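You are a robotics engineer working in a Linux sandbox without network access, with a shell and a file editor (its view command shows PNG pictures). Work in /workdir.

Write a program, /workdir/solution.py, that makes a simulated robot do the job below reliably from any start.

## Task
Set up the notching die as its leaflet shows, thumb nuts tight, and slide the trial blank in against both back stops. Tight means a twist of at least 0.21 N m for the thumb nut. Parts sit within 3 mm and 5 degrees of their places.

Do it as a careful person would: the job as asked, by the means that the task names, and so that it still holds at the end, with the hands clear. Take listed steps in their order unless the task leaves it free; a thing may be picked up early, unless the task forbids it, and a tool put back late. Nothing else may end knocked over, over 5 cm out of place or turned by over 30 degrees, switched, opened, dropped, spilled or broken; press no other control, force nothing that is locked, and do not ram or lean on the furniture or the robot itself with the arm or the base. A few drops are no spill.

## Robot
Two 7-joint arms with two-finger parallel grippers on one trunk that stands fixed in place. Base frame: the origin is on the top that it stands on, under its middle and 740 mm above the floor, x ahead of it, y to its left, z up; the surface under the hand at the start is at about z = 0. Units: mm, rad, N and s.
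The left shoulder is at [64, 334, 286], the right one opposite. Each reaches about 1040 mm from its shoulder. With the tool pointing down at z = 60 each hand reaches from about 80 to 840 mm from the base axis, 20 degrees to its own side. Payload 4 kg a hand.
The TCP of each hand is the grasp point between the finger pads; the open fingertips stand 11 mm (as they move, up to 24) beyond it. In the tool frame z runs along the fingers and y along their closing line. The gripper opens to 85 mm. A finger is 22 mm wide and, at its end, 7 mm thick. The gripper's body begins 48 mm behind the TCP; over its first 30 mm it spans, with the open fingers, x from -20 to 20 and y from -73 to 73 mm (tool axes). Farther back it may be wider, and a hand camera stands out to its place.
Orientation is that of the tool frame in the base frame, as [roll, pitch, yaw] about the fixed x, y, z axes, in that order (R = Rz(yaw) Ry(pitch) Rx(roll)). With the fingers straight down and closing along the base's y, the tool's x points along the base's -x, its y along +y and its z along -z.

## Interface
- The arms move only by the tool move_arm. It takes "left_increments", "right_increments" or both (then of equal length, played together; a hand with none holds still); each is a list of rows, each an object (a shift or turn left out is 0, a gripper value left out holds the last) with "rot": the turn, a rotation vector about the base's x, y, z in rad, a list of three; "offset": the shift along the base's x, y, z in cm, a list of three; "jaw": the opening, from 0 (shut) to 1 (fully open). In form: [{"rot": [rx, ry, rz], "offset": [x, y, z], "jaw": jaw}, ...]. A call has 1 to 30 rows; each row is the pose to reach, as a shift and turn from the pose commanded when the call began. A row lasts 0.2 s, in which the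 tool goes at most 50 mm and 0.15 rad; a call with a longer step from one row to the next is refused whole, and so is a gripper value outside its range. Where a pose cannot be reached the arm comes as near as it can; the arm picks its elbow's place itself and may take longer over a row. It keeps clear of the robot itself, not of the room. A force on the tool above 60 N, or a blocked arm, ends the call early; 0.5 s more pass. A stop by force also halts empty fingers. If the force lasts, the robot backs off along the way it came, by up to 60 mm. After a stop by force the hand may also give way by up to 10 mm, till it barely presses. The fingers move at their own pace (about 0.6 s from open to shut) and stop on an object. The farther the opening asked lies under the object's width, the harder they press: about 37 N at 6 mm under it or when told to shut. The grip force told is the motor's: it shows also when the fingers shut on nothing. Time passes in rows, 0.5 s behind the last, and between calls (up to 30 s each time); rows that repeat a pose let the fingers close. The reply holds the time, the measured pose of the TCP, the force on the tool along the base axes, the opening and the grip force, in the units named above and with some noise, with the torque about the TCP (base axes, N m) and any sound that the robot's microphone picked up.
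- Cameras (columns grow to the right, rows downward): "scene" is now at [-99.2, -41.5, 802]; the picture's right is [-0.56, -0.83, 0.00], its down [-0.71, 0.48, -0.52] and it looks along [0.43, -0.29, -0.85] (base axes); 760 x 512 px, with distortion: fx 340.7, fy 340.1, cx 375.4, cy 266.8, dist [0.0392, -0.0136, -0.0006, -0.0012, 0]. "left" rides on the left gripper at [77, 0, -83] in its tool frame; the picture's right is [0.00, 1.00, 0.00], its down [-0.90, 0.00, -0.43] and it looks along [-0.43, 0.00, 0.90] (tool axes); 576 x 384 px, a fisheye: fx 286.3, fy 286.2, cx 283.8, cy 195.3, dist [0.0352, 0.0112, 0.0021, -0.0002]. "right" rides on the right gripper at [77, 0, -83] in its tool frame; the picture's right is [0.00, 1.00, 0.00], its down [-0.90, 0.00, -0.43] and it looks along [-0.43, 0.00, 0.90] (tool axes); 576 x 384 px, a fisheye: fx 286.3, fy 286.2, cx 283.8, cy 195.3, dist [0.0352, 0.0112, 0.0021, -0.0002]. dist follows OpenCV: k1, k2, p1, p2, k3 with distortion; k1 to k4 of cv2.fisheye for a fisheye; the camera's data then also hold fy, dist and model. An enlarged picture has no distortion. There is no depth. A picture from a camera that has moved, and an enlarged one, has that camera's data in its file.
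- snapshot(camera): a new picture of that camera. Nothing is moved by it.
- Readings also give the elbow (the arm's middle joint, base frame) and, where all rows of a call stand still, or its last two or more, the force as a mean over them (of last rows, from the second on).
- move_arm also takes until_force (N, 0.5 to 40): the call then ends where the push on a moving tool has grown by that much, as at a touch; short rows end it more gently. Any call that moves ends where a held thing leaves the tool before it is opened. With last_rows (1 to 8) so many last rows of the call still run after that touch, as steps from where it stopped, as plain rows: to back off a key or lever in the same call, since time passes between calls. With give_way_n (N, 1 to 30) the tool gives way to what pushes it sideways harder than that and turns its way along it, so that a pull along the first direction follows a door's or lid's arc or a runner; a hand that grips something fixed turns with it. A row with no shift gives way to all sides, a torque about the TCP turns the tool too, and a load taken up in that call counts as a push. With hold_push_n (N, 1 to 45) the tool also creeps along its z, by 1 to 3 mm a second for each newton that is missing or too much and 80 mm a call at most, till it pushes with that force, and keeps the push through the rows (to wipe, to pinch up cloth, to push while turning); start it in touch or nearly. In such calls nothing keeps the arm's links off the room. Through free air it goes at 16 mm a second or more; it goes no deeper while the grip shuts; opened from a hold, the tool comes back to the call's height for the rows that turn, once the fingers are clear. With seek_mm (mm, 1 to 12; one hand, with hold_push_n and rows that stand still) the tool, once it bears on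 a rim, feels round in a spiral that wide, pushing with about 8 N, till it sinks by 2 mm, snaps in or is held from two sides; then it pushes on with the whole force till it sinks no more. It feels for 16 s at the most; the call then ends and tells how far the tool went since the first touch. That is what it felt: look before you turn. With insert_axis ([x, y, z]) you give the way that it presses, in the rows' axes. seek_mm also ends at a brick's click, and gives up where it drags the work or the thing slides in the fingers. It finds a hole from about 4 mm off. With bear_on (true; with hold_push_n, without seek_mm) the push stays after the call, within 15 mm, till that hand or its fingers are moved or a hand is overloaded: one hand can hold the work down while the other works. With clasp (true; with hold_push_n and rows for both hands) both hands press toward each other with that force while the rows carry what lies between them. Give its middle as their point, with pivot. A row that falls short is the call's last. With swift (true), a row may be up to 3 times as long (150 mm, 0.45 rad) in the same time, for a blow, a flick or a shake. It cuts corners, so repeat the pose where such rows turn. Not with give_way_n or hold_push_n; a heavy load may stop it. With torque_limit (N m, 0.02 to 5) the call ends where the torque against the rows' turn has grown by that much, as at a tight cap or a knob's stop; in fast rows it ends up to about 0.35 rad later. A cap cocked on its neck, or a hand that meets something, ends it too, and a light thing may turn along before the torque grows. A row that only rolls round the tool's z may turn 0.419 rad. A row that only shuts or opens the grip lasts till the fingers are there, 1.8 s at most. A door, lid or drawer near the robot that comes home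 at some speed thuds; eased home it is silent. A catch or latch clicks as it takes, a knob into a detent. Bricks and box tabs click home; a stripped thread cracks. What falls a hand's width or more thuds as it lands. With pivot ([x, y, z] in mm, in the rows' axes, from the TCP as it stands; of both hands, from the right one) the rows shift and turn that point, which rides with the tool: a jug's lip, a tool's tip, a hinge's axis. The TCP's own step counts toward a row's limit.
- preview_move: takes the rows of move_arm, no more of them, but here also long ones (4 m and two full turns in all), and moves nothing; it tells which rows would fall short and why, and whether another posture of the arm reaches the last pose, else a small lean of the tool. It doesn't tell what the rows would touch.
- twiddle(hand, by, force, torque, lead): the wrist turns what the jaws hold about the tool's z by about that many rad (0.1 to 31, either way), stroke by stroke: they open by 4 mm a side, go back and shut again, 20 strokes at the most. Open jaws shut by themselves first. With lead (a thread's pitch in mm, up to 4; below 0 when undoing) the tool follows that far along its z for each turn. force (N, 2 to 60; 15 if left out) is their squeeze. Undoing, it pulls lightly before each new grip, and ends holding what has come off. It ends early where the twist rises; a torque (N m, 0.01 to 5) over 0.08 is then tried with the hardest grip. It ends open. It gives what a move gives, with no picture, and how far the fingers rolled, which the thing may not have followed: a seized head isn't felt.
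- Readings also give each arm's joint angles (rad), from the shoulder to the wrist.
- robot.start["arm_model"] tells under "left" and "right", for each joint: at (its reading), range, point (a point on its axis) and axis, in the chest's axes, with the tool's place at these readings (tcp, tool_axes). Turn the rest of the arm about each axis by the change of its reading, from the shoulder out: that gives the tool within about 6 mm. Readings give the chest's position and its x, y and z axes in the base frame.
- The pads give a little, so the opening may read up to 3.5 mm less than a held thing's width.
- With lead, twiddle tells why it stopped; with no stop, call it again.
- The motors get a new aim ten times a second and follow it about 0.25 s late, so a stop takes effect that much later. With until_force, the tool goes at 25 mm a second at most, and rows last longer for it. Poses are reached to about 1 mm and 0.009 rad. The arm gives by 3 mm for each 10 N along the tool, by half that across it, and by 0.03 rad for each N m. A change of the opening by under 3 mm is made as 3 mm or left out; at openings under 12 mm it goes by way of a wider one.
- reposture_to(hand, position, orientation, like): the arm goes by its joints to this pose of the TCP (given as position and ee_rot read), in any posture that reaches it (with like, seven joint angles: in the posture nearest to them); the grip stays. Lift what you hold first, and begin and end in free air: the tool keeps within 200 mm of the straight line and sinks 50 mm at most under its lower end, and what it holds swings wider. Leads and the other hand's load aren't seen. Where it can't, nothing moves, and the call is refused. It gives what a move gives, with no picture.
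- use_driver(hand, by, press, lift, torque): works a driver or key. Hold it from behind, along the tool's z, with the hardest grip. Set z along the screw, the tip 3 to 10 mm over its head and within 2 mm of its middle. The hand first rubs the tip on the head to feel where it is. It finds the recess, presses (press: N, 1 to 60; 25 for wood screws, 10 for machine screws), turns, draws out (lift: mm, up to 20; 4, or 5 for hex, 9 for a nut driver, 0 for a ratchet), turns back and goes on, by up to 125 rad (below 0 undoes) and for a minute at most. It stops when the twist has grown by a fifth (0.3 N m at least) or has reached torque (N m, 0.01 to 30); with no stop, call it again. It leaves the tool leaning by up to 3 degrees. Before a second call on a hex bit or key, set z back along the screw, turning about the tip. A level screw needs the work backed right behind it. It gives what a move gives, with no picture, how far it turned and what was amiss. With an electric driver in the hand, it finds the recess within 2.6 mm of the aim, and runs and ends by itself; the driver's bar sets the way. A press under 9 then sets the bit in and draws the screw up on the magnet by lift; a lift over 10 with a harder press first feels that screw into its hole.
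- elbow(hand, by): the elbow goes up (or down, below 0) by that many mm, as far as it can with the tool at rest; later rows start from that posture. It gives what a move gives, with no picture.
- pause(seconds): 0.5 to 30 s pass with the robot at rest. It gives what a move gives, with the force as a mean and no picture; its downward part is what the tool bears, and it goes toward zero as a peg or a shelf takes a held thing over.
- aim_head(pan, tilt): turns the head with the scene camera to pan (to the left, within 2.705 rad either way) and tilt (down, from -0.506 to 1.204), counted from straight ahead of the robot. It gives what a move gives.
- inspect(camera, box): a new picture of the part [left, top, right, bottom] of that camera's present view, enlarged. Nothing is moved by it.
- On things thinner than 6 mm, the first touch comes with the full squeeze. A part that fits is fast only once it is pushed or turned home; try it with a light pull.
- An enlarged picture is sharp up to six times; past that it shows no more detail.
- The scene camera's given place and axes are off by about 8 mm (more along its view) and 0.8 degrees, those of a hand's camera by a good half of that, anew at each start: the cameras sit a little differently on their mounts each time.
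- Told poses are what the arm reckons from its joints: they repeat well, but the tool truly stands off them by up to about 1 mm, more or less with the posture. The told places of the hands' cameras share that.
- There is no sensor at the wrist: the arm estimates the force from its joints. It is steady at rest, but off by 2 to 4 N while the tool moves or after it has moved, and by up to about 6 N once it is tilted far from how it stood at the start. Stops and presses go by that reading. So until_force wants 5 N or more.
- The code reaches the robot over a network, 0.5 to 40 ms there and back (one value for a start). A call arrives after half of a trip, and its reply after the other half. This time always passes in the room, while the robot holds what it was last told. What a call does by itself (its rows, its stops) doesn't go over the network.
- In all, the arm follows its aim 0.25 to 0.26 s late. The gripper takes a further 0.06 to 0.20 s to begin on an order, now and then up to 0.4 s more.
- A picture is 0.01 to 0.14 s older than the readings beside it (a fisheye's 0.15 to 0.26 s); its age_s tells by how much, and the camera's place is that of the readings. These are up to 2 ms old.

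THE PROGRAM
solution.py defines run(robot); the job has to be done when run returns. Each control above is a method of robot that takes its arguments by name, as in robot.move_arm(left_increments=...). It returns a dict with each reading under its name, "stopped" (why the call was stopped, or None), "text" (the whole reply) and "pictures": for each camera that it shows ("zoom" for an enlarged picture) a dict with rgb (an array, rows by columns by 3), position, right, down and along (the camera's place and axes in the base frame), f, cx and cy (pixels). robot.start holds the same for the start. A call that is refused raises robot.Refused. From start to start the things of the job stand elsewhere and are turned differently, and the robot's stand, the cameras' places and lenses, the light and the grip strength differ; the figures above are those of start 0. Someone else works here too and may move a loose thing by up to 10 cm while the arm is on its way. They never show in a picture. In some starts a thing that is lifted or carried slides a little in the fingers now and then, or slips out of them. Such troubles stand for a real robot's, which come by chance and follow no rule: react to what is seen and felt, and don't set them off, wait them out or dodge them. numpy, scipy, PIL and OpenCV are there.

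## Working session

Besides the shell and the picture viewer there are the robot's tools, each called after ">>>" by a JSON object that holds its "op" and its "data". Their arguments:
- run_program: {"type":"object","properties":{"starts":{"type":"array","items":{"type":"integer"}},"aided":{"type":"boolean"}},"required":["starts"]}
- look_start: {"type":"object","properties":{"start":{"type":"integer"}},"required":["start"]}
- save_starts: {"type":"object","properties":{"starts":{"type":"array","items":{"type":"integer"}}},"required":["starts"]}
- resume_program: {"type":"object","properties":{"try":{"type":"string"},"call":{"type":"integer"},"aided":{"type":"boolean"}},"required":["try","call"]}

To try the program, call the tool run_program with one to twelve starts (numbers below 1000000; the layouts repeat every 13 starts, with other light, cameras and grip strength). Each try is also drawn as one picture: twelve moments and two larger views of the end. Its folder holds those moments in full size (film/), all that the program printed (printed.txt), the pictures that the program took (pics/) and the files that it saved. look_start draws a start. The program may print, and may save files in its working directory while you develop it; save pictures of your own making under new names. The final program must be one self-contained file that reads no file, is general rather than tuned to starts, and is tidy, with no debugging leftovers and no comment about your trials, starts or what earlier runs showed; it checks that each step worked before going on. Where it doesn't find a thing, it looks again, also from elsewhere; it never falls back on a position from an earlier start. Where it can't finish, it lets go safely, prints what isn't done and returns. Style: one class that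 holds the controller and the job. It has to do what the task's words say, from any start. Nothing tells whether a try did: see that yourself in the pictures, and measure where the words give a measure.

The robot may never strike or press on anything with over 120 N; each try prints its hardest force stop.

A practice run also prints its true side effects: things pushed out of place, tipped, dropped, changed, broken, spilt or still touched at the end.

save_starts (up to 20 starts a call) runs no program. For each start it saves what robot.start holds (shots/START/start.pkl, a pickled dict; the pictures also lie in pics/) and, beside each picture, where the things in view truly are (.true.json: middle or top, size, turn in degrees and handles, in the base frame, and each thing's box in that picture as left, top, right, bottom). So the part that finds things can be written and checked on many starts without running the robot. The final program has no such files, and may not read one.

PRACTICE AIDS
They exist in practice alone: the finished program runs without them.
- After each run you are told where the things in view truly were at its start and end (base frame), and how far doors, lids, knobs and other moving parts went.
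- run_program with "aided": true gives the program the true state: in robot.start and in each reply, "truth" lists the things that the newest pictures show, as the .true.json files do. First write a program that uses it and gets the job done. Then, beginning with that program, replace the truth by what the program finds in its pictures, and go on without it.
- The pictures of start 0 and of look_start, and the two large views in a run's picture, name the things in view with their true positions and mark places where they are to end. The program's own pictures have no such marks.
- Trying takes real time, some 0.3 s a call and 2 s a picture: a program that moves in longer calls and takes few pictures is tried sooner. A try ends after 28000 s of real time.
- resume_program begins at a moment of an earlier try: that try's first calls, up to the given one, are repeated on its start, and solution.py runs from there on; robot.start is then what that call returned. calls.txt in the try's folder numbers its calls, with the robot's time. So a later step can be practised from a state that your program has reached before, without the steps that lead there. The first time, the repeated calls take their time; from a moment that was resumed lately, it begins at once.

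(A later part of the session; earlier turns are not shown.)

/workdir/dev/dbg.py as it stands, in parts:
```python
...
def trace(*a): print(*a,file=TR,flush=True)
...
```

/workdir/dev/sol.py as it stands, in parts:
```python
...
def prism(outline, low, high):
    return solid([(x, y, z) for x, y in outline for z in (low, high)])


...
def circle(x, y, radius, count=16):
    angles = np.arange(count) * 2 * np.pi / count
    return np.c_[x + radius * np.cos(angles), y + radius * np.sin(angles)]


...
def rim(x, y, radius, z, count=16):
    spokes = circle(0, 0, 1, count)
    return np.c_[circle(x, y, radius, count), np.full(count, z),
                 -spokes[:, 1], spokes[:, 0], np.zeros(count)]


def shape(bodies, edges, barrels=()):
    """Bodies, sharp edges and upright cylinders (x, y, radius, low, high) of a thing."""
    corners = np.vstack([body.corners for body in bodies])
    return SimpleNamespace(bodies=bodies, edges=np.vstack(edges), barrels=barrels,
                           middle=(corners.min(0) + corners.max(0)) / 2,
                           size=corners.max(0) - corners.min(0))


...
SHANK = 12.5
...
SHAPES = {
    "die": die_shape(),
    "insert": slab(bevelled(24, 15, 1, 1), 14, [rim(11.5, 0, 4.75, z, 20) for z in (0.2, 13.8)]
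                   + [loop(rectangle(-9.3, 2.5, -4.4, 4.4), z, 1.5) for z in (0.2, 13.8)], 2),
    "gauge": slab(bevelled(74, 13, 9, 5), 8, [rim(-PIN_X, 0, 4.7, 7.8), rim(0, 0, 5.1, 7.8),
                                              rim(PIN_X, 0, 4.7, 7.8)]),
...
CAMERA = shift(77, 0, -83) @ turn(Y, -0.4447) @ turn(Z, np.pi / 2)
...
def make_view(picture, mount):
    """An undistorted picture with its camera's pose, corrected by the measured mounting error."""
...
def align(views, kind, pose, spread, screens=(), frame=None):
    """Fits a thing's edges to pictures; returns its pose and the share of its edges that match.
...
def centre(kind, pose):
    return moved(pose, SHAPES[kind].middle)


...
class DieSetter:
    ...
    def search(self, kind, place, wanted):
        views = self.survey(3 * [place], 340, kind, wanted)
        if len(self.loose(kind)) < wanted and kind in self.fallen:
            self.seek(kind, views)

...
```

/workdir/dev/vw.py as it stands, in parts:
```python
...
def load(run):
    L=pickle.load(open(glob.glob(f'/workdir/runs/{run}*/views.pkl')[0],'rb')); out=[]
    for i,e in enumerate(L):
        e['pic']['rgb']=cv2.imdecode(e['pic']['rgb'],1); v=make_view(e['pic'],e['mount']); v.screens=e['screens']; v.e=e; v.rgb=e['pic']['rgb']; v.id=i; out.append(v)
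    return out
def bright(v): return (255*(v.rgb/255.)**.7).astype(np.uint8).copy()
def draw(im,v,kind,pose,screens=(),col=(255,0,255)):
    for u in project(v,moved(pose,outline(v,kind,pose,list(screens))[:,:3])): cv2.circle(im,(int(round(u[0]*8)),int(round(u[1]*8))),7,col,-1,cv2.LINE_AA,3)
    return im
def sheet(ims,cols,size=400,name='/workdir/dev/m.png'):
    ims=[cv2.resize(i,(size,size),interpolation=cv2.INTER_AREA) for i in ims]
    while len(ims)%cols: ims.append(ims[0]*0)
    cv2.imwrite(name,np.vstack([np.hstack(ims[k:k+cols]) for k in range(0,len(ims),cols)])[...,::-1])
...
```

```bash
cd /workdir/dev; sed -n 1,215p p1_geo.py
```

```text
"""Sets up the notching die as its leaflet shows and slides the trial blank in.

Lengths are in mm, angles in rad, poses are 4 x 4 matrices in the base frame. The die's own
frame lies on the bench midway between the two studs, with x towards the back stops.
"""
import re
from contextlib import suppress
from functools import lru_cache
from itertools import product
from types import SimpleNamespace

import cv2
import numpy as np
from scipy import ndimage
from scipy.optimize import least_squares
from scipy.sparse import coo_matrix
from scipy.sparse.csgraph import dijkstra
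from scipy.spatial import ConvexHull
from scipy.spatial.transform import Rotation

# ---------------------------------------------------------------------------- rigid motions

X, Y, Z = np.eye(3)


def turn(axis, angle=1.0):
    pose = np.eye(4)
    pose[:3, :3] = cv2.Rodrigues(np.asarray(axis, float) * angle)[0]
    return pose


def shift(x=0.0, y=0.0, z=0.0):
    pose = np.eye(4)
    pose[:3, 3] = x, y, z
    return pose


def inverse(pose):
    return np.linalg.inv(pose)


def moved(pose, points):
    return np.asarray(points) @ pose[:3, :3].T + pose[:3, 3]


def nudge(vector):
    """The pose for a shift and a rotation vector, given as six numbers."""
    return shift(*vector[:3]) @ turn(vector[3:])


def difference(start, end):
    """Shift and rotation vector, in base axes, that lead from one pose to another."""
    spin = Rotation.from_matrix(end[:3, :3] @ start[:3, :3].T).as_rotvec()
    return np.r_[end[:3, 3] - start[:3, 3], spin]


def advanced(pose, vector):
    """The pose after a shift and a turn about its own origin, both in base axes."""
    result = turn(vector[3:]) @ pose
    result[:3, 3] = pose[:3, 3] + vector[:3]
    return result


def apart(one, other):
    """Distance and angle between two poses."""
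    vector = difference(one, other)
    return np.linalg.norm(vector[:3]), np.linalg.norm(vector[3:])


def heading(vector):
    return np.arctan2(vector[1], vector[0])


def wrap(angle):
    return (angle + np.pi) % (2 * np.pi) - np.pi


DOWN = turn(Y, np.pi)

# ---------------------------------------------------------------------------- shapes


def solid(corners):
    """A convex body: its corners and its bounding planes, whose normals point outwards."""
    corners = np.asarray(corners, float)
    planes = np.unique(ConvexHull(corners).equations.round(6), axis=0)
    middle = corners.mean(0)
    return SimpleNamespace(corners=corners, planes=planes, middle=middle,
                           reach=np.linalg.norm(corners - middle, axis=1).max())


def placed(bodies, pose):
    back = inverse(pose)
    return [SimpleNamespace(corners=moved(pose, body.corners), planes=body.planes @ back,
                            middle=moved(pose, body.middle), reach=body.reach) for body in bodies]


def rod(start, end, radius):
    across = np.linalg.svd([np.subtract(end, start)])[2][1:]
    return solid([point + spoke for point in (start, end) for spoke in circle(0, 0, radius, 10) @ across])


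def prism(outline, low, high):
    return solid([(x, y, z) for x, y in outline for z in (low, high)])


def rectangle(x0, x1, y0, y1):
    return [(x0, y0), (x1, y0), (x1, y1), (x0, y1)]


def circle(x, y, radius, count=16):
    angles = np.arange(count) * 2 * np.pi / count
    return np.c_[x + radius * np.cos(angles), y + radius * np.sin(angles)]


def bevelled(x, y, dx, dy):
    """A rectangle of half sizes x and y with its corners cut by dx and dy."""
    half = [(x - dx, -y), (x, dy - y), (x, y - dy), (x - dx, y)]
    return half + [(-a, -b) for a, b in half]


def line(start, end, step):
    """Points along an edge, each followed by the edge's direction."""
    start, end = np.asarray(start, float), np.asarray(end, float)
    length = np.linalg.norm(end - start)
    count = max(1, round(length / step))
    points = start + np.outer((np.arange(count) + 0.5) / count, end - start)
    return np.c_[points, np.tile((end - start) / length, (count, 1))]


def loop(outline, z, step=3.0):
    ring = [(x, y, z) for x, y in outline]
    return np.vstack([line(a, b, step) for a, b in zip(ring, ring[1:] + ring[:1])])


def rim(x, y, radius, z, count=16):
    spokes = circle(0, 0, 1, count)
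    return np.c_[circle(x, y, radius, count), np.full(count, z),
                 -spokes[:, 1], spokes[:, 0], np.zeros(count)]


def shape(bodies, edges, barrels=()):
    """Bodies, sharp edges and upright cylinders (x, y, radius, low, high) of a thing."""
    corners = np.vstack([body.corners for body in bodies])
    return SimpleNamespace(bodies=bodies, edges=np.vstack(edges), barrels=barrels,
                           middle=(corners.min(0) + corners.max(0)) / 2,
                           size=corners.max(0) - corners.min(0))


def slab(outline, height, holes, step=3.0):
    """A flat part with its origin in the middle of its underside."""
    edges = [loop(outline, height - 0.4, step), loop(outline, 0.3, 2 * step)]
    return shape([prism(outline, 0, height)], edges + holes)


SHOE_TOP, PLATE_TOP, PIN_TOP, STUD_TOP = 50.0, 64.0, 84.0, 98.0
PIN_X, PIN_Y, STOP_X, STOP_Y = 57.0, 106.5, 67.0, 40.0
SHANK = 12.5


def die_shape():
    bodies = [prism(rectangle(-40, 90, -45, 45), 30, SHOE_TOP - 1),
              prism(rectangle(-33.5, 84.5, -70, 70), SHOE_TOP, PLATE_TOP),
              prism(rectangle(-41, -33, -70, 70), SHOE_TOP, PLATE_TOP - 3)]
    edges = [loop(rectangle(-33.5, 84.5, -70, 70), PLATE_TOP - 0.2, 5),
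             loop([(-85, 45), (-85, 143), (90, 143), (90, -143), (-85, -143), (-85, -45),
                   (-40, -45), (-40, 45)], SHOE_TOP - 2, 6)]
    barrels = []
    for side in (1, -1):
        bodies.append(prism(rectangle(-85, 90, 45 * side, 143 * side), 30, SHOE_TOP - 1))
        edges.append(rim(STOP_X, STOP_Y * side, 4.65, PLATE_TOP))
        for x, radius, tip, top in ((-PIN_X, 4, 2.4, PIN_TOP), (PIN_X, 4, 2.4, PIN_TOP),
                                    (0, 3.7, 3, STUD_TOP)):
            bodies.append(solid([(*p, z) for r, z in ((radius, SHOE_TOP), (radius, top - 4), (tip, top))
                                 for p in circle(x, PIN_Y * side, r, 8)]))
            edges.append(rim(x, PIN_Y * side, tip, top, 12))
            barrels.append((x, PIN_Y * side, radius, SHOE_TOP + 4, PIN_TOP - 5))
    return shape(bodies, edges, barrels)


SHAPES = {
    "die": die_shape(),
    "insert": slab(bevelled(24, 15, 1, 1), 14, [rim(11.5, 0, 4.75, z, 20) for z in (0.2, 13.8)]
                   + [loop(rectangle(-9.3, 2.5, -4.4, 4.4), z, 1.5) for z in (0.2, 13.8)], 2),
    "gauge": slab(bevelled(74, 13, 9, 5), 8, [rim(-PIN_X, 0, 4.7, 7.8), rim(0, 0, 5.1, 7.8),
                                              rim(PIN_X, 0, 4.7, 7.8)]),
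    "stripper": slab(bevelled(68, 23, 3, 3), 10, [rim(-PIN_X, 10, 4.6, 9.8, 24), rim(0, 10, 4.8, 9.8, 24),
                                                  rim(PIN_X, 10, 4.6, 9.8, 24)]),
    "nut": shape([prism(circle(0, 0, 9.7), 0, 5), prism(circle(0, 0, 13.6, 24), 5, 15)],
                 [rim(0, 0, 13.6, 15, 48), rim(0, 0, 13.6, 5, 48), rim(0, 0, 9.4, 0.2, 32),
                  rim(0, 0, 4.35, 15, 24), rim(0, 0, 4.35, 0, 24)],
                 [(0, 0, 13.9, 6, 14), (0, 0, 9.7, 1, 4)]),
    "stop": shape([prism(circle(0, 0, 4), 0, SHANK), prism(circle(0, 0, 7), SHANK, 29)],
                  [rim(0, 0, 6.7, 28.6, 32), rim(0, 0, 6.7, SHANK + 0.3, 24), rim(0, 0, 3.6, 0.3, 16)],
                  [(0, 0, 4, 1.5, SHANK - 0.5), (0, 0, 7, SHANK + 1.5, 27.5)]),
    "blank": shape([prism(rectangle(-60, 60, -92.5, 92.5), 0, 1)],
                   [loop(rectangle(-60, 60, -92.5, 92.5), 0.7, 4)]),
    "stand": shape([prism(rectangle(-40, 40, -70, 70), 0, 40)],
                   [loop(rectangle(-40, 40, -70, 70), 40, 4)]),
}

# ---------------------------------------------------------------------------- the robot

HANDS = ("left", "right")
UPPER_ARM, FOREARM, WRIST = 420.8, 314.4, 309.5
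SIGNS = {"left": np.array([-1, 1, 1, 1, 1, 1, 1]), "right": np.array([1, 1, -1, 1, -1, 1, -1])}
LIMITS = np.array([3.054, 2.199, 3.054, 2.53, 3.054, 2.042, 3.054])
SWEEP = np.array([30, 30, 20, 25, 12, 15, 6])
CAMERA = shift(77, 0, -83) @ turn(Y, -0.4447) @ turn(Z, np.pi / 2)
OPEN = 85.0
TRUNK = [((0, 0, 0), (0, 0, 20), 58), ((35, 0, 125), (-60, 0, 110), 40),
         ((0, 0, 60), (-125, 0, 760), 30), ((-150, 0, 800), (-150, 0, 860), 110)]


def forward(shoulder, joints):
```

```bash
cd /workdir/dev; cat > t60.py <<'E'
import glob,re,os
n=0
for f in sorted(glob.glob('/workdir/runs/0[12]*/trace.txt')):
    run=f.split('/')[-2]
    if int(run[:3])<17: continue
    L=open(f).read().split('\n'); 
    for i,l in enumerate(L):
        m=re.match(r'<< FAIL (\w+) the (\w+) slipped',l)
        if not m: continue
        last=[x for x in L[:i] if ' p=' in x][-1]
        p=re.search(r'p=(\[[^]]*\])',last)[1]
        die=[x for x in L[:i] if x.startswith('<< calibrate (')]
        d=re.search(r"\[([^]]*)\]",die[0])[1] if die else ''
        nxt=[x for x in L[i:i+60] if x.startswith('<< seek') or x.startswith('<< seated')][:2]
        print(run[:3],run[9:],m[1],m[2],p,'die',d[:14],' | '.join(x[3:9]+' '+x[-48:] for x in nxt if 'seek' in x or 'True' in x and L.index(x)<i+14))
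E
python3 t60.py
```

```text
022 167 feed blank [131.7, -556.1, 398.6] die 332.0, -429.5, seek [ < seek ['[161.5, -581.0, 0.2] yaw 9.6 tilt 0.2']
022 168 put stop [316.4, -25.1, 157.3] die 331.2, 171.1,  seek [ ek ['[303.8, -30.7, 16.4] yaw -73.4 tilt 111.6']
022 168 recover blank [121.0, 195.8, 174.4] die 331.2, 171.1,  
022 168 feed blank [124.3, 199.2, 135.0] die 331.2, 171.1,  
023 176 put stop [203.3, -766.1, 109.7] die 332.1, -530.3, 
023 176 put gauge [336.3, -423.5, 126.9] die 332.1, -530.3, seek [ << seek []
023 180 put gauge [331.8, -322.8, 129.7] die 331.9, -429.3, seek [  seek ['[565.2, 941.7, -0.5] yaw 77.4 tilt 0.5']
024 182 pick insert [379.7, -919.4, 112.4] die 331.0, -530.6, 
024 182 pick stripper [350.8, -764.6, 68.1] die 331.0, -530.6, 
024 186 pick insert [186.1, -95.4, 130.1] die 331.6, 171.0,  
024 186 pick stripper [389.2, -95.0, 129.1] die 331.6, 171.0,  
024 186 pick stripper [447.8, 363.4, 49.1] die 331.6, 171.0,  
025 197 put nut [479.2, 17.7, 146.5] die 330.4, 169.5,  
025 206 pick stripper [362.8, -106.7, 145.5] die 330.9, -429.6, 
025 207 set_aside insert [303.4, -112.1, 106.5] die 330.8, 169.5,  
025 207 bring_out insert [303.4, -112.1, 106.5] die 330.8, 169.5,  
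025 207 pick stripper [303.6, -46.7, 112.6] die 330.8, 169.5,  
026 213 put insert [382.2, -452.1, 160.9] die 331.1, -529.7, seek [ 0.0', '[366.0, -86.5, 10.5] yaw 90.1 tilt 90.6']
026 213 set_aside insert [344.2, -545.1, 164.3] die 331.1, -529.7, seek [ 0.0', '[366.0, -86.5, 10.5] yaw 90.1 tilt 90.6']
026 213 pick insert [533.8, -235.1, 130.1] die 331.1, -529.7, 
026 215 put insert [235.9, -466.7, 141.7] die 331.2, -530.6, 
026 215 pick stop [153.9, -795.6, 108.9] die 331.2, -530.6, 
026 215 pick gauge [437.5, -155.9, 43.8] die 331.2, -530.6, 
026 219 put stripper [418.4, -237.4, 164.6] die 331.6, -430.6, 
026 219 put stripper [359.3, -359.3, 191.6] die 331.6, -430.6, seek [ seek ['[389.3, -350.7, 69.3] yaw 7.1 tilt 13.1']
```

```bash
cd /workdir/dev; cat t56.py; cat vw.py | head -50; sed -n '/^def align/,/^$/p' p2_vis.py; sed -n '/^def edge_points/,/^def align/p' p2_vis.py | head -100; grep -n "^def " p2_vis.py
```

```text
from vw import *
import re
for run in [r.split('/')[-1] for r in sorted(glob.glob('/workdir/runs/02[456]_*'))]:
    L=pickle.load(open(f'/workdir/runs/{run}/views.pkl','rb')); first=None
    for i,e in enumerate(L):
        if e['load'] and e['load'][0]=='stop':
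            tool=e['tool']; F=[f for f in e.get('fits',[]) if f['kind']=='stop']; D=[f for f in e.get('fits',[]) if f['kind']=='die']
            if not F or not D: continue
            if first is None: first=e['load'][1]; out=[]; tilt=np.degrees(np.arccos(-tool[2,2]))
            f=F[0]; tip=lambda p:(inverse(tool)@p)[:3,3]
            d=f['pose'][:3,3]-(tool@inverse(first))[:3,3]
            h=tool[:3,0].copy(); h[2]=0; h/=np.linalg.norm(h); s=np.cross(Z,h)
            c=np.array([STOP_X,0,64]); dd=moved(D[0]['pose'],c)-moved(e['die'],c)
            out.append(f"[{d@h:.1f} {d@s:.1f} {d[2]:.1f}|{dd@h:.1f} {dd@s:.1f}]")
        elif first is not None:
            if tilt>20 or run.startswith('026'): print(run[-3:],e['camera'][0],f"{tilt:.0f}",' '.join(out[:4]))
            first=None
import sys,pickle,time,glob; sys.path.insert(0,'/workdir/dev')
from sol import *
def load(run):
    L=pickle.load(open(glob.glob(f'/workdir/runs/{run}*/views.pkl')[0],'rb')); out=[]
    for i,e in enumerate(L):
        e['pic']['rgb']=cv2.imdecode(e['pic']['rgb'],1); v=make_view(e['pic'],e['mount']); v.screens=e['screens']; v.e=e; v.rgb=e['pic']['rgb']; v.id=i; out.append(v)
    return out
def bright(v): return (255*(v.rgb/255.)**.7).astype(np.uint8).copy()
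def draw(im,v,kind,pose,screens=(),col=(255,0,255)):
    for u in project(v,moved(pose,outline(v,kind,pose,list(screens))[:,:3])): cv2.circle(im,(int(round(u[0]*8)),int(round(u[1]*8))),7,col,-1,cv2.LINE_AA,3)
    return im
def sheet(ims,cols,size=400,name='/workdir/dev/m.png'):
    ims=[cv2.resize(i,(size,size),interpolation=cv2.INTER_AREA) for i in ims]
    while len(ims)%cols: ims.append(ims[0]*0)
    cv2.imwrite(name,np.vstack([np.hstack(ims[k:k+cols]) for k in range(0,len(ims),cols)])[...,::-1])
def label(im,t,y=22): cv2.putText(im,t,(5,y),0,0.7,(0,255,255),2); return im
def fmt(p): return f"{np.round(p[:3,3],1).tolist()} yaw {np.degrees(heading(p[:3,0])):.1f} tilt {np.degrees(np.arccos(min(1,p[2,2]))):.1f}"
def align(views, kind, pose, spread, screens=(), frame=None):
    """Fits a thing's edges to pictures; returns its pose and the share of its edges that match.

10:def cells(points):
16:def distance_to(mask):
20:def broad(mask, width):
25:def largest(mask):
31:def footprint(bodies, grow):
39:def leeway(kind, pose, free):
46:def sliding(room, pose):
58:def trail(previous, cell):
66:def shifts(way, pose):
71:def make_view(picture, mount):
81:def project(view, points):
86:def sample(image, pixels):
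90:def hidden(points, eye, bodies, grow):
103:def outline(view, kind, pose, screens):
121:def cross_sections(view, edges, poses, reach):
140:def align(views, kind, pose, spread, screens=(), frame=None):
```

```bash
cd /workdir/dev; sed -n '68,188p' p2_vis.py
```

```text
    return [np.r_[point - pose[:2, 3], 0] for point in COARSE.reshape(-1, 2)[way[::-4][::-1]]]


def make_view(picture, mount):
    """An undistorted picture with its camera's pose, corrected by the measured mounting error."""
    axes = np.transpose([picture["right"], picture["down"], picture["along"]])
    told = shift(*picture["position"]) @ turn(Rotation.from_matrix(axes).as_rotvec())
    image = np.log(cv2.GaussianBlur(picture["rgb"].astype(np.float32), (0, 0), 0.8) + 8)
    grain = np.median(np.linalg.norm(image[::3, 1::3] - image[::3, :-1:3], axis=2))
    return SimpleNamespace(told=told, eye=told @ mount, f=picture["f"], image=image, grain=grain,
                           centre=np.array([picture["cx"], picture["cy"]]), screens=[])


def project(view, points):
    local = moved(inverse(view.eye), points)
    return view.centre + view.f * local[..., :2] / np.maximum(local[..., 2:], 1)


def sample(image, pixels):
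    return cv2.remap(image, pixels.astype(np.float32), None, cv2.INTER_LINEAR, borderMode=cv2.BORDER_REPLICATE)


def hidden(points, eye, bodies, grow):
    """Which points the bodies, grown by a margin, hide from an eye."""
    result = np.zeros(len(points), bool)
    for body in bodies:
        here = points @ body.planes[:, :3].T + body.planes[:, 3] - grow
        there = body.planes[:, :3] @ eye + body.planes[:, 3] - grow
        crossing = here / np.where(abs(here - there) < 1e-9, 1e-9, here - there)
        enter = np.where(here > 0, np.where(there < 0, crossing, 2), 0).max(1)
        leave = np.where((here <= 0) & (there > 0), crossing, 1).min(1)
        result |= enter < leave
    return result


def outline(view, kind, pose, screens):
    """The points, with their directions, on those edges of a thing that a picture can show."""
    form, eye = SHAPES[kind], moved(inverse(pose), view.eye[:3, 3])
    edges = [form.edges]
    for x, y, radius, low, high in form.barrels:
        towards = eye[:2] - (x, y)
        spread = np.arccos(radius / max(np.linalg.norm(towards), radius))
        for angle in (heading(towards) + spread, heading(towards) - spread):
            side = x + radius * np.cos(angle), y + radius * np.sin(angle)
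            edges.append(line((*side, low), (*side, high), 1.5))
    edges = np.vstack(edges)
    edges = edges[~hidden(edges[:, :3], eye, form.bodies, -0.8)]
    points = moved(pose, edges[:, :3])
    pixels = project(view, points)
    inside = ((pixels > 4) & (pixels < np.array(view.image.shape[1::-1]) - 5)).all(1)
    return edges[inside & ~hidden(points, view.eye[:3, 3], view.screens + screens, 1.5)]


def cross_sections(view, edges, poses, reach):
    """How clear an edge the picture shows across each edge point, every half pixel within reach.

    Also gives how far each point goes across its edge from the first pose to each of the others.
    """
    pixels = project(view, moved(poses[0], edges[:, :3]))
    along = project(view, moved(poses[0], edges[:, :3] + 0.1 * edges[:, 3:])) - pixels
    along /= np.linalg.norm(along, axis=1, keepdims=True) + 1e-9
    across = along[:, ::-1] * (-1, 1)
    slopes = [((project(view, moved(pose, edges[:, :3])) - pixels) * across).sum(1) for pose in poses[1:]]
    track = pixels[:, None] + np.arange(-reach - 1, reach + 1.1, 0.5)[:, None] * across[:, None]
    strips = [sample(view.image, track + step * along[:, None]) for step in (-2, 0, 2)]
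    strip = sum(strips) / 3
    rise = np.linalg.norm(strip[:, 4:] - strip[:, :-4], axis=2)
    askew = np.linalg.norm(strips[2] - strips[0], axis=2)[:, 2:-2] / 2
    rise = np.maximum(rise - 0.5 * askew, 0)
    return rise / (rise + 0.04 + 3 * view.grain), np.transpose(slopes)


def align(views, kind, pose, spread, screens=(), frame=None):
    """Fits a thing's edges to pictures; returns its pose and the share of its edges that match.

    spread tells how far the first pose may be off, along and about the axes of frame, which by
    default are the base axes in the thing's middle. The search narrows round by round.
    """
    frame = shift(*moved(pose, SHAPES[kind].middle)) if frame is None else frame
    basis = np.diag(spread)[np.flatnonzero(spread)]
    random = np.random.default_rng(0)

    def posed(amounts):
        return frame @ nudge(amounts @ basis) @ inverse(frame) @ pose

    def measure(amounts, scale):
        poses = [posed(amounts + step) for step in np.eye(len(basis) + 1, len(basis), -1) / 100]
        seen = [(view, outline(view, kind, poses[0], list(screens))) for view in views]
        seen = [(view, edges) for view, edges in seen if len(edges) >= 12]
        if not seen:
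            return None, None
        pixels_per_mm = max(view.f / apart(view.eye, frame)[0] for view, _ in seen)
        far = np.linalg.norm(np.multiply(spread, np.repeat([1, SHAPES[kind].size.max() / 2], 3)))
        reach = int(min(2 * scale * far * pixels_per_mm, 120)) + 3
        strength, slopes = zip(*(cross_sections(view, edges, poses, reach) for view, edges in seen))
        return np.vstack(strength), 200 * np.vstack(slopes)

    amounts, share = np.zeros(len(basis)), 0.0
    for scale in (1, 0.45, 0.2, 0.08, 0, 0, 0):
        strength, slopes = measure(amounts, scale)
        if strength is None:
            return pose, 0.0
        rows, middle = np.arange(len(strength)), strength.shape[1] // 2
        if scale:
            width = 1 + 2 * int(0.12 * scale * np.median(np.linalg.norm(slopes, axis=1)))
            strength = ndimage.uniform_filter1d(ndimage.maximum_filter1d(strength, width), width)
            steps = scale * random.normal(size=(3000, len(basis)))
            steps[0] = 0
            columns = np.clip(np.rint(middle + steps @ slopes.T).astype(int), 0, 2 * middle)
            score = strength[rows, columns].mean(1) - 0.004 * ((amounts + steps) ** 2).sum(1)
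            amounts = amounts + steps[score.argmax()]
            continue
        peak = 1 + (strength * np.exp(-np.linspace(-1, 1, 2 * middle + 1) ** 2 / 2))[:, 1:-1].argmax(1)
        before, best, after = (strength[rows, peak + k] for k in (-1, 0, 1))
        bow = np.minimum(before - 2 * best + after, -1e-6)
        misses = peak - middle + np.clip((before - after) / (2 * bow), -1, 1)
        weights = np.where(best > 0.3, best, 0) / (1 + (misses / 2) ** 2)
        normal = slopes.T * weights @ slopes + 20 * np.eye(len(basis))
        amounts = amounts + np.linalg.solve(normal, slopes.T @ (weights * misses) - 20 * amounts)
        share = np.mean((best > 0.35) & (abs(misses) < 3))
    return posed(amounts), share
```

```bash
cd /workdir/dev; cat > t61.py <<'E'
from vw import *
# mean normal residual (outward positive, in mm) of each class of model edges, for held things in line_up views
import collections
res=collections.defaultdict(list); drift=collections.defaultdict(list)
for run in [r.split('/')[-1] for r in sorted(glob.glob('/workdir/runs/02[56]_*'))]:
    L=pickle.load(open(f'/workdir/runs/{run}/views.pkl','rb')); prev=None
    for i,e in enumerate(L):
        if not e['load'] or e['load'][0]=='blank': prev=None; continue
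        kind,grip=e['load']; F=[f for f in e.get('fits',[]) if f['kind']==kind]
        if not F: continue
        f=F[0]; eye=e['tool']@CAMERA; c0=centre(kind,f['start']); c1=centre(kind,f['pose']); ray=c0-eye[:3,3]; ray/=np.linalg.norm(ray)
        k=0 if prev is None else prev+1; prev=k
        drift[kind,k].append(((c1-c0)@ray,(c1-c0)@np.cross(e['tool'][:3,1],ray),(c1-c0)@e['tool'][:3,1],f['share']))
for k in sorted(drift):
    a=np.array(drift[k]); print(k,len(a),'mean',a.mean(0).round(2),'sd',a.std(0).round(2))
E
python3 t61.py
```

```text
('gauge', 0) 28 mean [ 0.79  0.38 -0.06  0.96] sd [0.73 0.65 0.4  0.04]
('gauge', 1) 28 mean [0.17 0.11 0.01 0.96] sd [0.24 0.15 0.04 0.03]
('gauge', 2) 9 mean [-0.03  0.02  0.01  0.97] sd [0.16 0.1  0.02 0.02]
('gauge', 3) 3 mean [ 0.05 -0.02  0.    0.96] sd [0.13 0.03 0.02 0.02]
('gauge', 4) 2 mean [ 0.12 -0.01 -0.02  0.97] sd [0.09 0.04 0.01 0.01]
('insert', 0) 73 mean [ 0.58 -0.    0.08  0.93] sd [0.57 0.35 0.34 0.06]
('insert', 1) 60 mean [0.15 0.   0.02 0.92] sd [0.29 0.06 0.09 0.07]
('insert', 2) 24 mean [ 0.07  0.01 -0.01  0.91] sd [0.2  0.02 0.09 0.09]
('insert', 3) 13 mean [ 0.06 -0.01 -0.01  0.89] sd [0.12 0.03 0.03 0.11]
('insert', 4) 10 mean [-0.01 -0.01 -0.    0.89] sd [0.12 0.02 0.03 0.08]
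('insert', 5) 2 mean [0.02 0.01 0.08 0.83] sd [0.02 0.01 0.02 0.06]
('nut', 0) 28 mean [0.67 0.15 0.08 0.94] sd [0.21 0.25 0.25 0.03]
('nut', 1) 28 mean [0.33 0.03 0.01 0.94] sd [0.13 0.03 0.04 0.03]
('nut', 2) 10 mean [ 0.15 -0.01 -0.    0.94] sd [0.07 0.02 0.02 0.02]
('nut', 3) 2 mean [ 0.02 -0.01  0.    0.91] sd [0.02 0.02 0.01 0.02]
('nut', 4) 1 mean [-0.04  0.03  0.02  0.91] sd [0. 0. 0. 0.]
('stop', 0) 28 mean [0.61 0.09 0.02 0.89] sd [0.24 0.51 0.3  0.04]
('stop', 1) 28 mean [0.42 0.06 0.   0.87] sd [0.32 0.07 0.08 0.05]
('stop', 2) 14 mean [ 0.4  -0.   -0.01  0.89] sd [0.22 0.05 0.04 0.05]
('stop', 3) 4 mean [ 0.14 -0.23  0.08  0.89] sd [0.24 0.36 0.13 0.04]
('stop', 4) 2 mean [ 0.33 -0.03  0.03  0.85] sd [0.09 0.07 0.06 0.01]
('stop', 5) 1 mean [-0.12  0.06  0.01  0.91] sd [0. 0. 0. 0.]
('stripper', 0) 28 mean [0.61 0.27 0.01 0.94] sd [0.64 0.58 0.37 0.03]
('stripper', 1) 28 mean [0.23 0.1  0.03 0.95] sd [0.28 0.11 0.09 0.03]
('stripper', 2) 11 mean [ 0.05 -0.   -0.02  0.94] sd [0.06 0.04 0.03 0.03]
('stripper', 3) 9 mean [-0.23 -0.23  0.04  0.93] sd [0.71 0.67 0.03 0.03]
('stripper', 4) 4 mean [ 0.03 -0.04  0.01  0.92] sd [0.09 0.03 0.01 0.03]
('stripper', 5) 2 mean [-0.06 -0.02 -0.06  0.9 ] sd [0.16 0.02 0.03 0.01]
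('stripper', 6) 1 mean [-2.57 -0.27 -0.96  0.35] sd [0. 0. 0. 0.]
('stripper', 7) 1 mean [ 0.3  -0.04 -0.07  0.98] sd [0. 0. 0. 0.]
('stripper', 8) 1 mean [ 0.12  0.06 -0.04  0.95] sd [0. 0. 0. 0.]
('stripper', 9) 1 mean [-0.09  0.07 -0.    0.98] sd [0. 0. 0. 0.]
```

```bash
cd /workdir/dev; cat > t62.py <<'E'
from vw import *
import sol
data=[]
for run in [r.split('/')[-1] for r in sorted(glob.glob('/workdir/runs/02[56]_*'))+sorted(glob.glob('/workdir/runs/024_*'))]:
    L=pickle.load(open(f'/workdir/runs/{run}/views.pkl','rb')); prev=None
    for i,e in enumerate(L):
        if not e['load'] or e['load'][0]!='stop': prev=None; continue
        F=[f for f in e.get('fits',[]) if f['kind']=='stop']
        if not F or prev: continue
        prev=1; e['pic']['rgb']=cv2.imdecode(e['pic']['rgb'],1); v=make_view(e['pic'],e['mount']); v.screens=e['screens']; v.rgb=e['pic']['rgb']
        data.append((run,v,F[0],e['tool']))
pickle.dump(data,open('/tmp/stopviews.pkl','wb'))
def model(r=7,rr=6.7,top=28.6,low=12.8,rs=4,re=3.6,end=0.3):
    return shape([prism(circle(0,0,4),0,SHANK),prism(circle(0,0,7),SHANK,29)],[rim(0,0,rr,top,32),rim(0,0,rr,low,24),rim(0,0,re,end,16)],[(0,0,rs,1.5,SHANK-.5),(0,0,r,SHANK+1.5,27.5)])
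for kw in ({},dict(r=6.9),dict(rr=6.6),dict(top=28.3),dict(r=6.9,rr=6.6),dict(r=6.85,rr=6.55)):
    SHAPES['stop']=model(**kw); out=[]
    for run,v,f,tool in data:
        p=f['start']; c0=centre('stop',p); ray=c0-v.eye[:3,3]; ray/=np.linalg.norm(ray)
        for k in range(4): p,s=align([v],'stop',p,(3,.5,3,.008,.02,.008),frame=f['frame'])
        out.append(((centre('stop',p)-c0)@ray,s,np.degrees(np.arccos(-tool[2,2])),-ray[2]))
    a=np.array(out); t=a[:,2]>35
    print(kw,'upright',a[~t,:2].mean(0).round(2),a[~t,0].std().round(2),'tilted',a[t,0].round(1),a[t,1].mean().round(2),a[t,3].round(1))
ims=[draw(bright(v),v,'stop',f['pose']) for run,v,f,tool in data if tool[2,2]>-.8][:4]+[draw(bright(v),v,'stop',f['pose']) for run,v,f,tool in data[:2]]
ims=[i[i.shape[0]//4:,i.shape[1]//4:-i.shape[1]//4] for i in ims]; ims=[i[:i.shape[1]] for i in ims]
sheet(ims,3,430)
E
python3 t62.py
```

```text
{} upright [2.62 0.86] 1.34 tilted [3.3 2.7 2.3 4.5 3.9] 0.94 [0.1 0.1 0.1 0.1 0.1]
{'r': 6.9} upright [2.62 0.86] 1.34 tilted [3.3 2.7 2.3 4.5 3.9] 0.94 [0.1 0.1 0.1 0.1 0.1]
{'rr': 6.6} upright [1.67 0.85] 1.35 tilted [3.3 2.7 2.4 4.5 3.8] 0.94 [0.1 0.1 0.1 0.1 0.1]
{'top': 28.3} upright [1.93 0.83] 1.35 tilted [1.8 1.2 1.  2.9 1.9] 0.92 [0.1 0.1 0.1 0.1 0.1]
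{'r': 6.9, 'rr': 6.6} upright [1.67 0.85] 1.35 tilted [3.3 2.7 2.4 4.5 3.8] 0.94 [0.1 0.1 0.1 0.1 0.1]
{'r': 6.85, 'rr': 6.55} upright [1.21 0.85] 1.34 tilted [3.2 2.7 2.4 4.4 3.7] 0.94 [0.1 0.1 0.1 0.1 0.1]
```

View /workdir/dev/m.png

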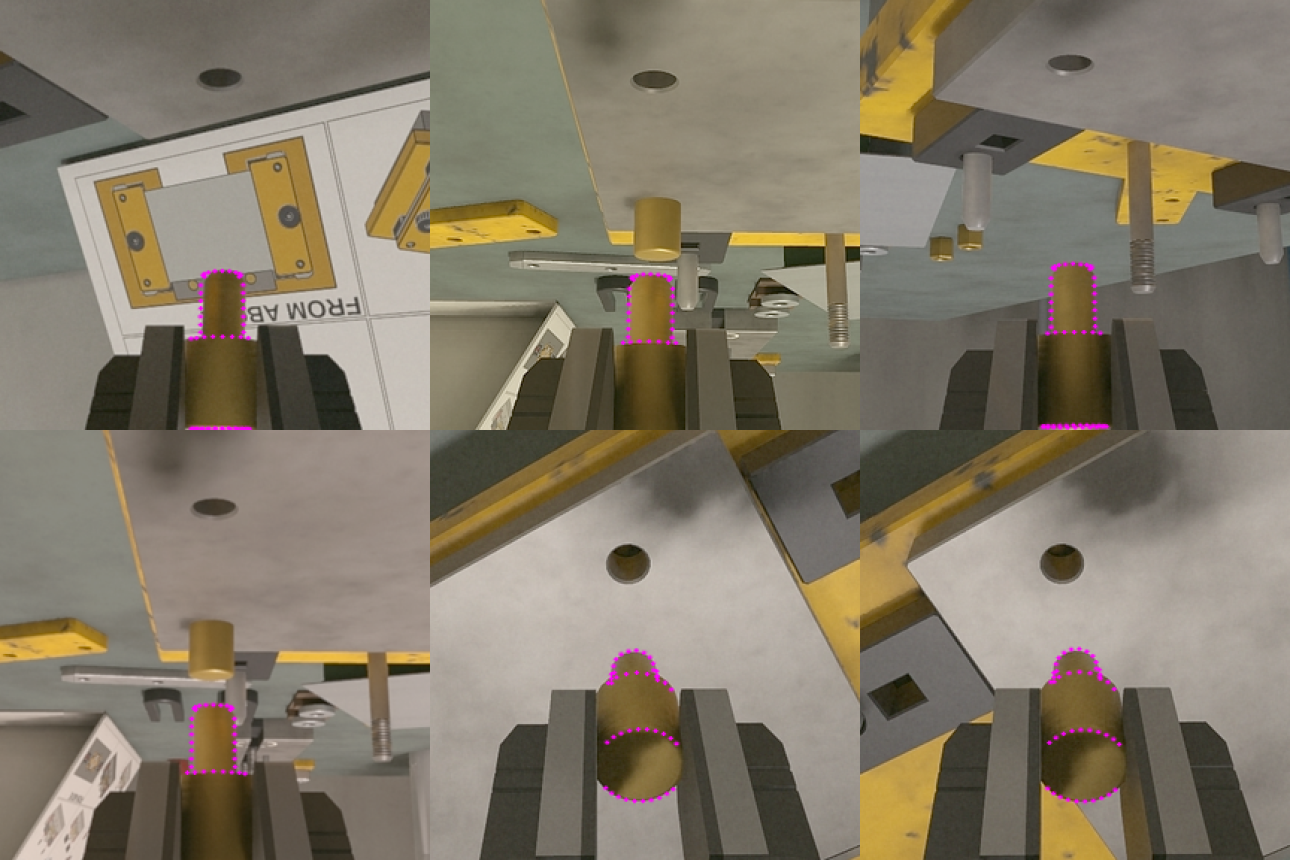

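```bash
cd /workdir/dev; cat > t63.py <<'E'
import glob,re,collections
C=collections.Counter()
for f in sorted(glob.glob('/workdir/runs/02[2-6]*/trace.txt')):
    run=f.split('/')[-2]; L=open(f).read().split('\n'); i=0
    for i,l in enumerate(L):
        if l.startswith('>> pick'): kind=l.split()[2]; tilt=l.split()[-1]; ptilt=l.split('tilt')[1].split()[0]
        if l.startswith('>> put'):
            j=next((k for k in range(i+1,len(L)) if L[k].startswith(('>>','<<'))),len(L)-1)
            seg=[x for x in L[i:j] if 'move_arm' in x]
            touches=[x for x in seg if re.search(r'push|touch|felt|sank|sink',x)]
            downs=[k for k,x in enumerate(seg) if int(re.search(r' n=(\d+)',x)[1])>=8]
            C[kind,len(downs)>1]+=1
            if len(downs)>1 and 'fell short' not in L[j]:
                print(run[:3],run[9:],kind,tilt,ptilt,L[j+1][:20] if L[j].startswith('>>') else L[j])
                for x in seg[downs[0]:]:
                    n=int(re.search(r' n=(\d+)',x)[1]); t=x.split(']')[-1].strip()
                    if n>=8 and t or t: print('     ',re.search(r'p=\[[^]]*\]',x)[0],t[:70])
print(sorted(C.items()))
E
python3 t63.py | cut -c1-130 | tail -70
```

```text
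022 159 insert 0 0.0 #65 inspect
      p=[338.5, -484.7, 88.5] stopped in row 15 (right hand): the force on the tool changed by as mu
023 172 gauge 15 0.0 #245 inspect
      p=[314.2, -473.1, 124.2] stopped in row 7 (right hand): the force on the tool changed by as muc
      p=[314.1, -473.4, 114.8] stopped in row 11 (right hand): the force on the tool changed by as mu
023 176 stop 40 90.0 << FAIL put the stop does not go onto its seat
      p=[397.8, -591.7, 100.2] stopped in row 6 (right hand): the force on the tool changed by as muc
      p=[398.1, -591.5, 100.1] stopped in row 7 (right hand): the force on the tool changed by as muc
      p=[398.3, -587.8, 97.9] stopped in row 7 (right hand): the force on the tool changed by as muc
023 180 gauge 0 0.0 << FAIL put the gauge does not go onto its seat
      p=[332.0, -322.9, 115.3] stopped in row 9 (right hand): the force on the tool changed by as muc
      p=[333.5, -322.4, 112.7] stopped in row 11 (right hand): the force on the tool changed by as mu
      p=[331.8, -321.6, 108.1] stopped in row 3 (right hand): it sank and bears again, or is held fro
      p=[335.3, -322.7, 110.8] stopped in row 11 (right hand): the force on the tool changed by as mu
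      p=[333.4, -322.5, 105.5] stopped in row 3 (right hand): it sank and bears again, or is held fro
023 180 gauge 0 0.0 << FAIL put the gauge does not go onto its seat
      p=[331.5, -322.0, 111.1] stopped in row 11 (right hand): the force on the tool changed by as mu
      p=[332.5, -322.5, 110.3] stopped in row 11 (right hand): the force on the tool changed by as mu
      p=[330.3, -323.1, 104.1] stopped in row 3 (right hand): it sank and bears again, or is held fro
      p=[334.1, -322.2, 110.8] stopped in row 12 (right hand): the force on the tool changed by as mu
      p=[332.7, -322.4, 103.9] stopped in row 3 (right hand): it sank and bears again, or is held fro
023 180 gauge 0 0.4 << FAIL put the gauge slipped
      p=[332.4, -322.2, 109.7] stopped in row 11 (right hand): the force on the tool changed by as mu
      p=[332.0, -322.7, 108.6] stopped in row 12 (right hand): the force on the tool changed by as mu
      p=[330.9, -322.9, 100.7] stopped in row 3 (right hand): it sank and bears again, or is held fro
      p=[331.8, -322.8, 129.7] stopped in row 5 (right hand): the held thing left the tool; the comma
024 186 insert 15 0.0 << seated (True, '[-
      p=[273.2, 58.9, 111.4] stopped in row 6 (left hand): the force on the tool changed by as much
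      p=[273.7, 58.5, 111.5] stopped in row 7 (left hand): the force on the tool changed by as much
      p=[273.6, 61.2, 76.9] stopped in row 3 (left hand): it sank and bears again, or is held from
024 189 gauge 15 0.0 << seated (True, '[-
      p=[334.9, -423.8, 124.9] stopped in row 6 (right hand): the force on the tool changed by as muc
      p=[334.5, -423.5, 124.9] stopped in row 6 (right hand): the force on the tool changed by as muc
      p=[332.0, -423.5, 90.7] stopped in row 3 (right hand): it sank and bears again, or is held fro
024 190 insert 0 0.0 << seated (True, '[5
      p=[389.3, 262.1, 106.4] stopped in row 7 (right hand): the force on the tool changed by as muc
      p=[389.1, 262.2, 107.1] stopped in row 8 (right hand): the force on the tool changed by as muc
      p=[388.2, 261.6, 75.3] stopped in row 3 (right hand): it sank and bears again, or is held fro
024 190 stop 40 90.0 << seated (True, '[6
      p=[410.7, 188.7, 97.3] stopped in row 6 (left hand): the force on the tool changed by as much
      p=[410.5, 189.0, 97.3] stopped in row 7 (left hand): the force on the tool changed by as much
      p=[409.8, 191.9, 88.2] stopped in row 3 (left hand): it sank and bears again, or is held from
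024 190 stripper 0 0.0 << seated (True, '[0
      p=[329.8, 266.9, 104.6] stopped in row 13 (right hand): the force on the tool changed by as mu
024 190 stripper 28 0.0 << seated (True, '[0
      p=[333.6, 72.6, 124.2] stopped in row 6 (right hand): the force on the tool changed by as muc
024 193 insert 0 0.0 << seated (True, '[-
      p=[273.9, -339.2, 107.5] stopped in row 7 (left hand): the force on the tool changed by as much
      p=[274.1, -339.1, 107.7] stopped in row 8 (left hand): the force on the tool changed by as much
      p=[273.3, -335.0, 73.6] stopped in row 3 (left hand): it sank and bears again, or is held from
025 196 insert 28 0.0 << seated (True, '[5
      p=[387.7, 245.7, 112.8] stopped in row 6 (left hand): the force on the tool changed by as much
      p=[387.4, 245.8, 112.8] stopped in row 6 (left hand): the force on the tool changed by as much
      p=[386.7, 247.2, 78.2] stopped in row 3 (left hand): it sank and bears again, or is held from
025 206 stripper 15 0.0 << seated (True, '[0
      p=[349.9, -333.3, 125.0] stopped in row 6 (right hand): the force on the tool changed by as muc
026 211 insert 0 0.0 << seated (True, '[5
      p=[338.6, -484.9, 88.0] stopped in row 14 (right hand): the force on the tool changed by as mu
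026 211 insert 28 0.0 << seated (True, '[-
      p=[224.4, -493.2, 111.5] stopped in row 6 (right hand): the force on the tool changed by as muc
026 212 stop 15 0.0 << seated (True, '[6
      p=[399.2, 134.6, 111.0] stopped in row 7 (right hand): the force on the tool changed by as muc
026 216 stop 40 90.0 << seated (False, '[
      p=[409.2, 191.1, 98.0] stopped in row 7 (left hand): the force on the tool changed by as much
      p=[404.3, 196.2, 89.8] stopped in row 3 (left hand): it sank and bears again, or is held from
026 219 stripper 13 13.1 << seated (True, '[0
      p=[377.6, -334.1, 120.0] stopped in row 7 (right hand): the force on the tool changed by as muc
      p=[375.9, -333.4, 108.2] stopped in row 11 (right hand): the force on the tool changed by as mu
      p=[376.1, -333.1, 104.9] stopped in row 3 (right hand): it sank and bears again, or is held fro
[(('gauge', False), 64), (('gauge', True), 6), (('insert', False), 146), (('insert', True), 8), (('nut', False), 65), (('stop', Fa
```

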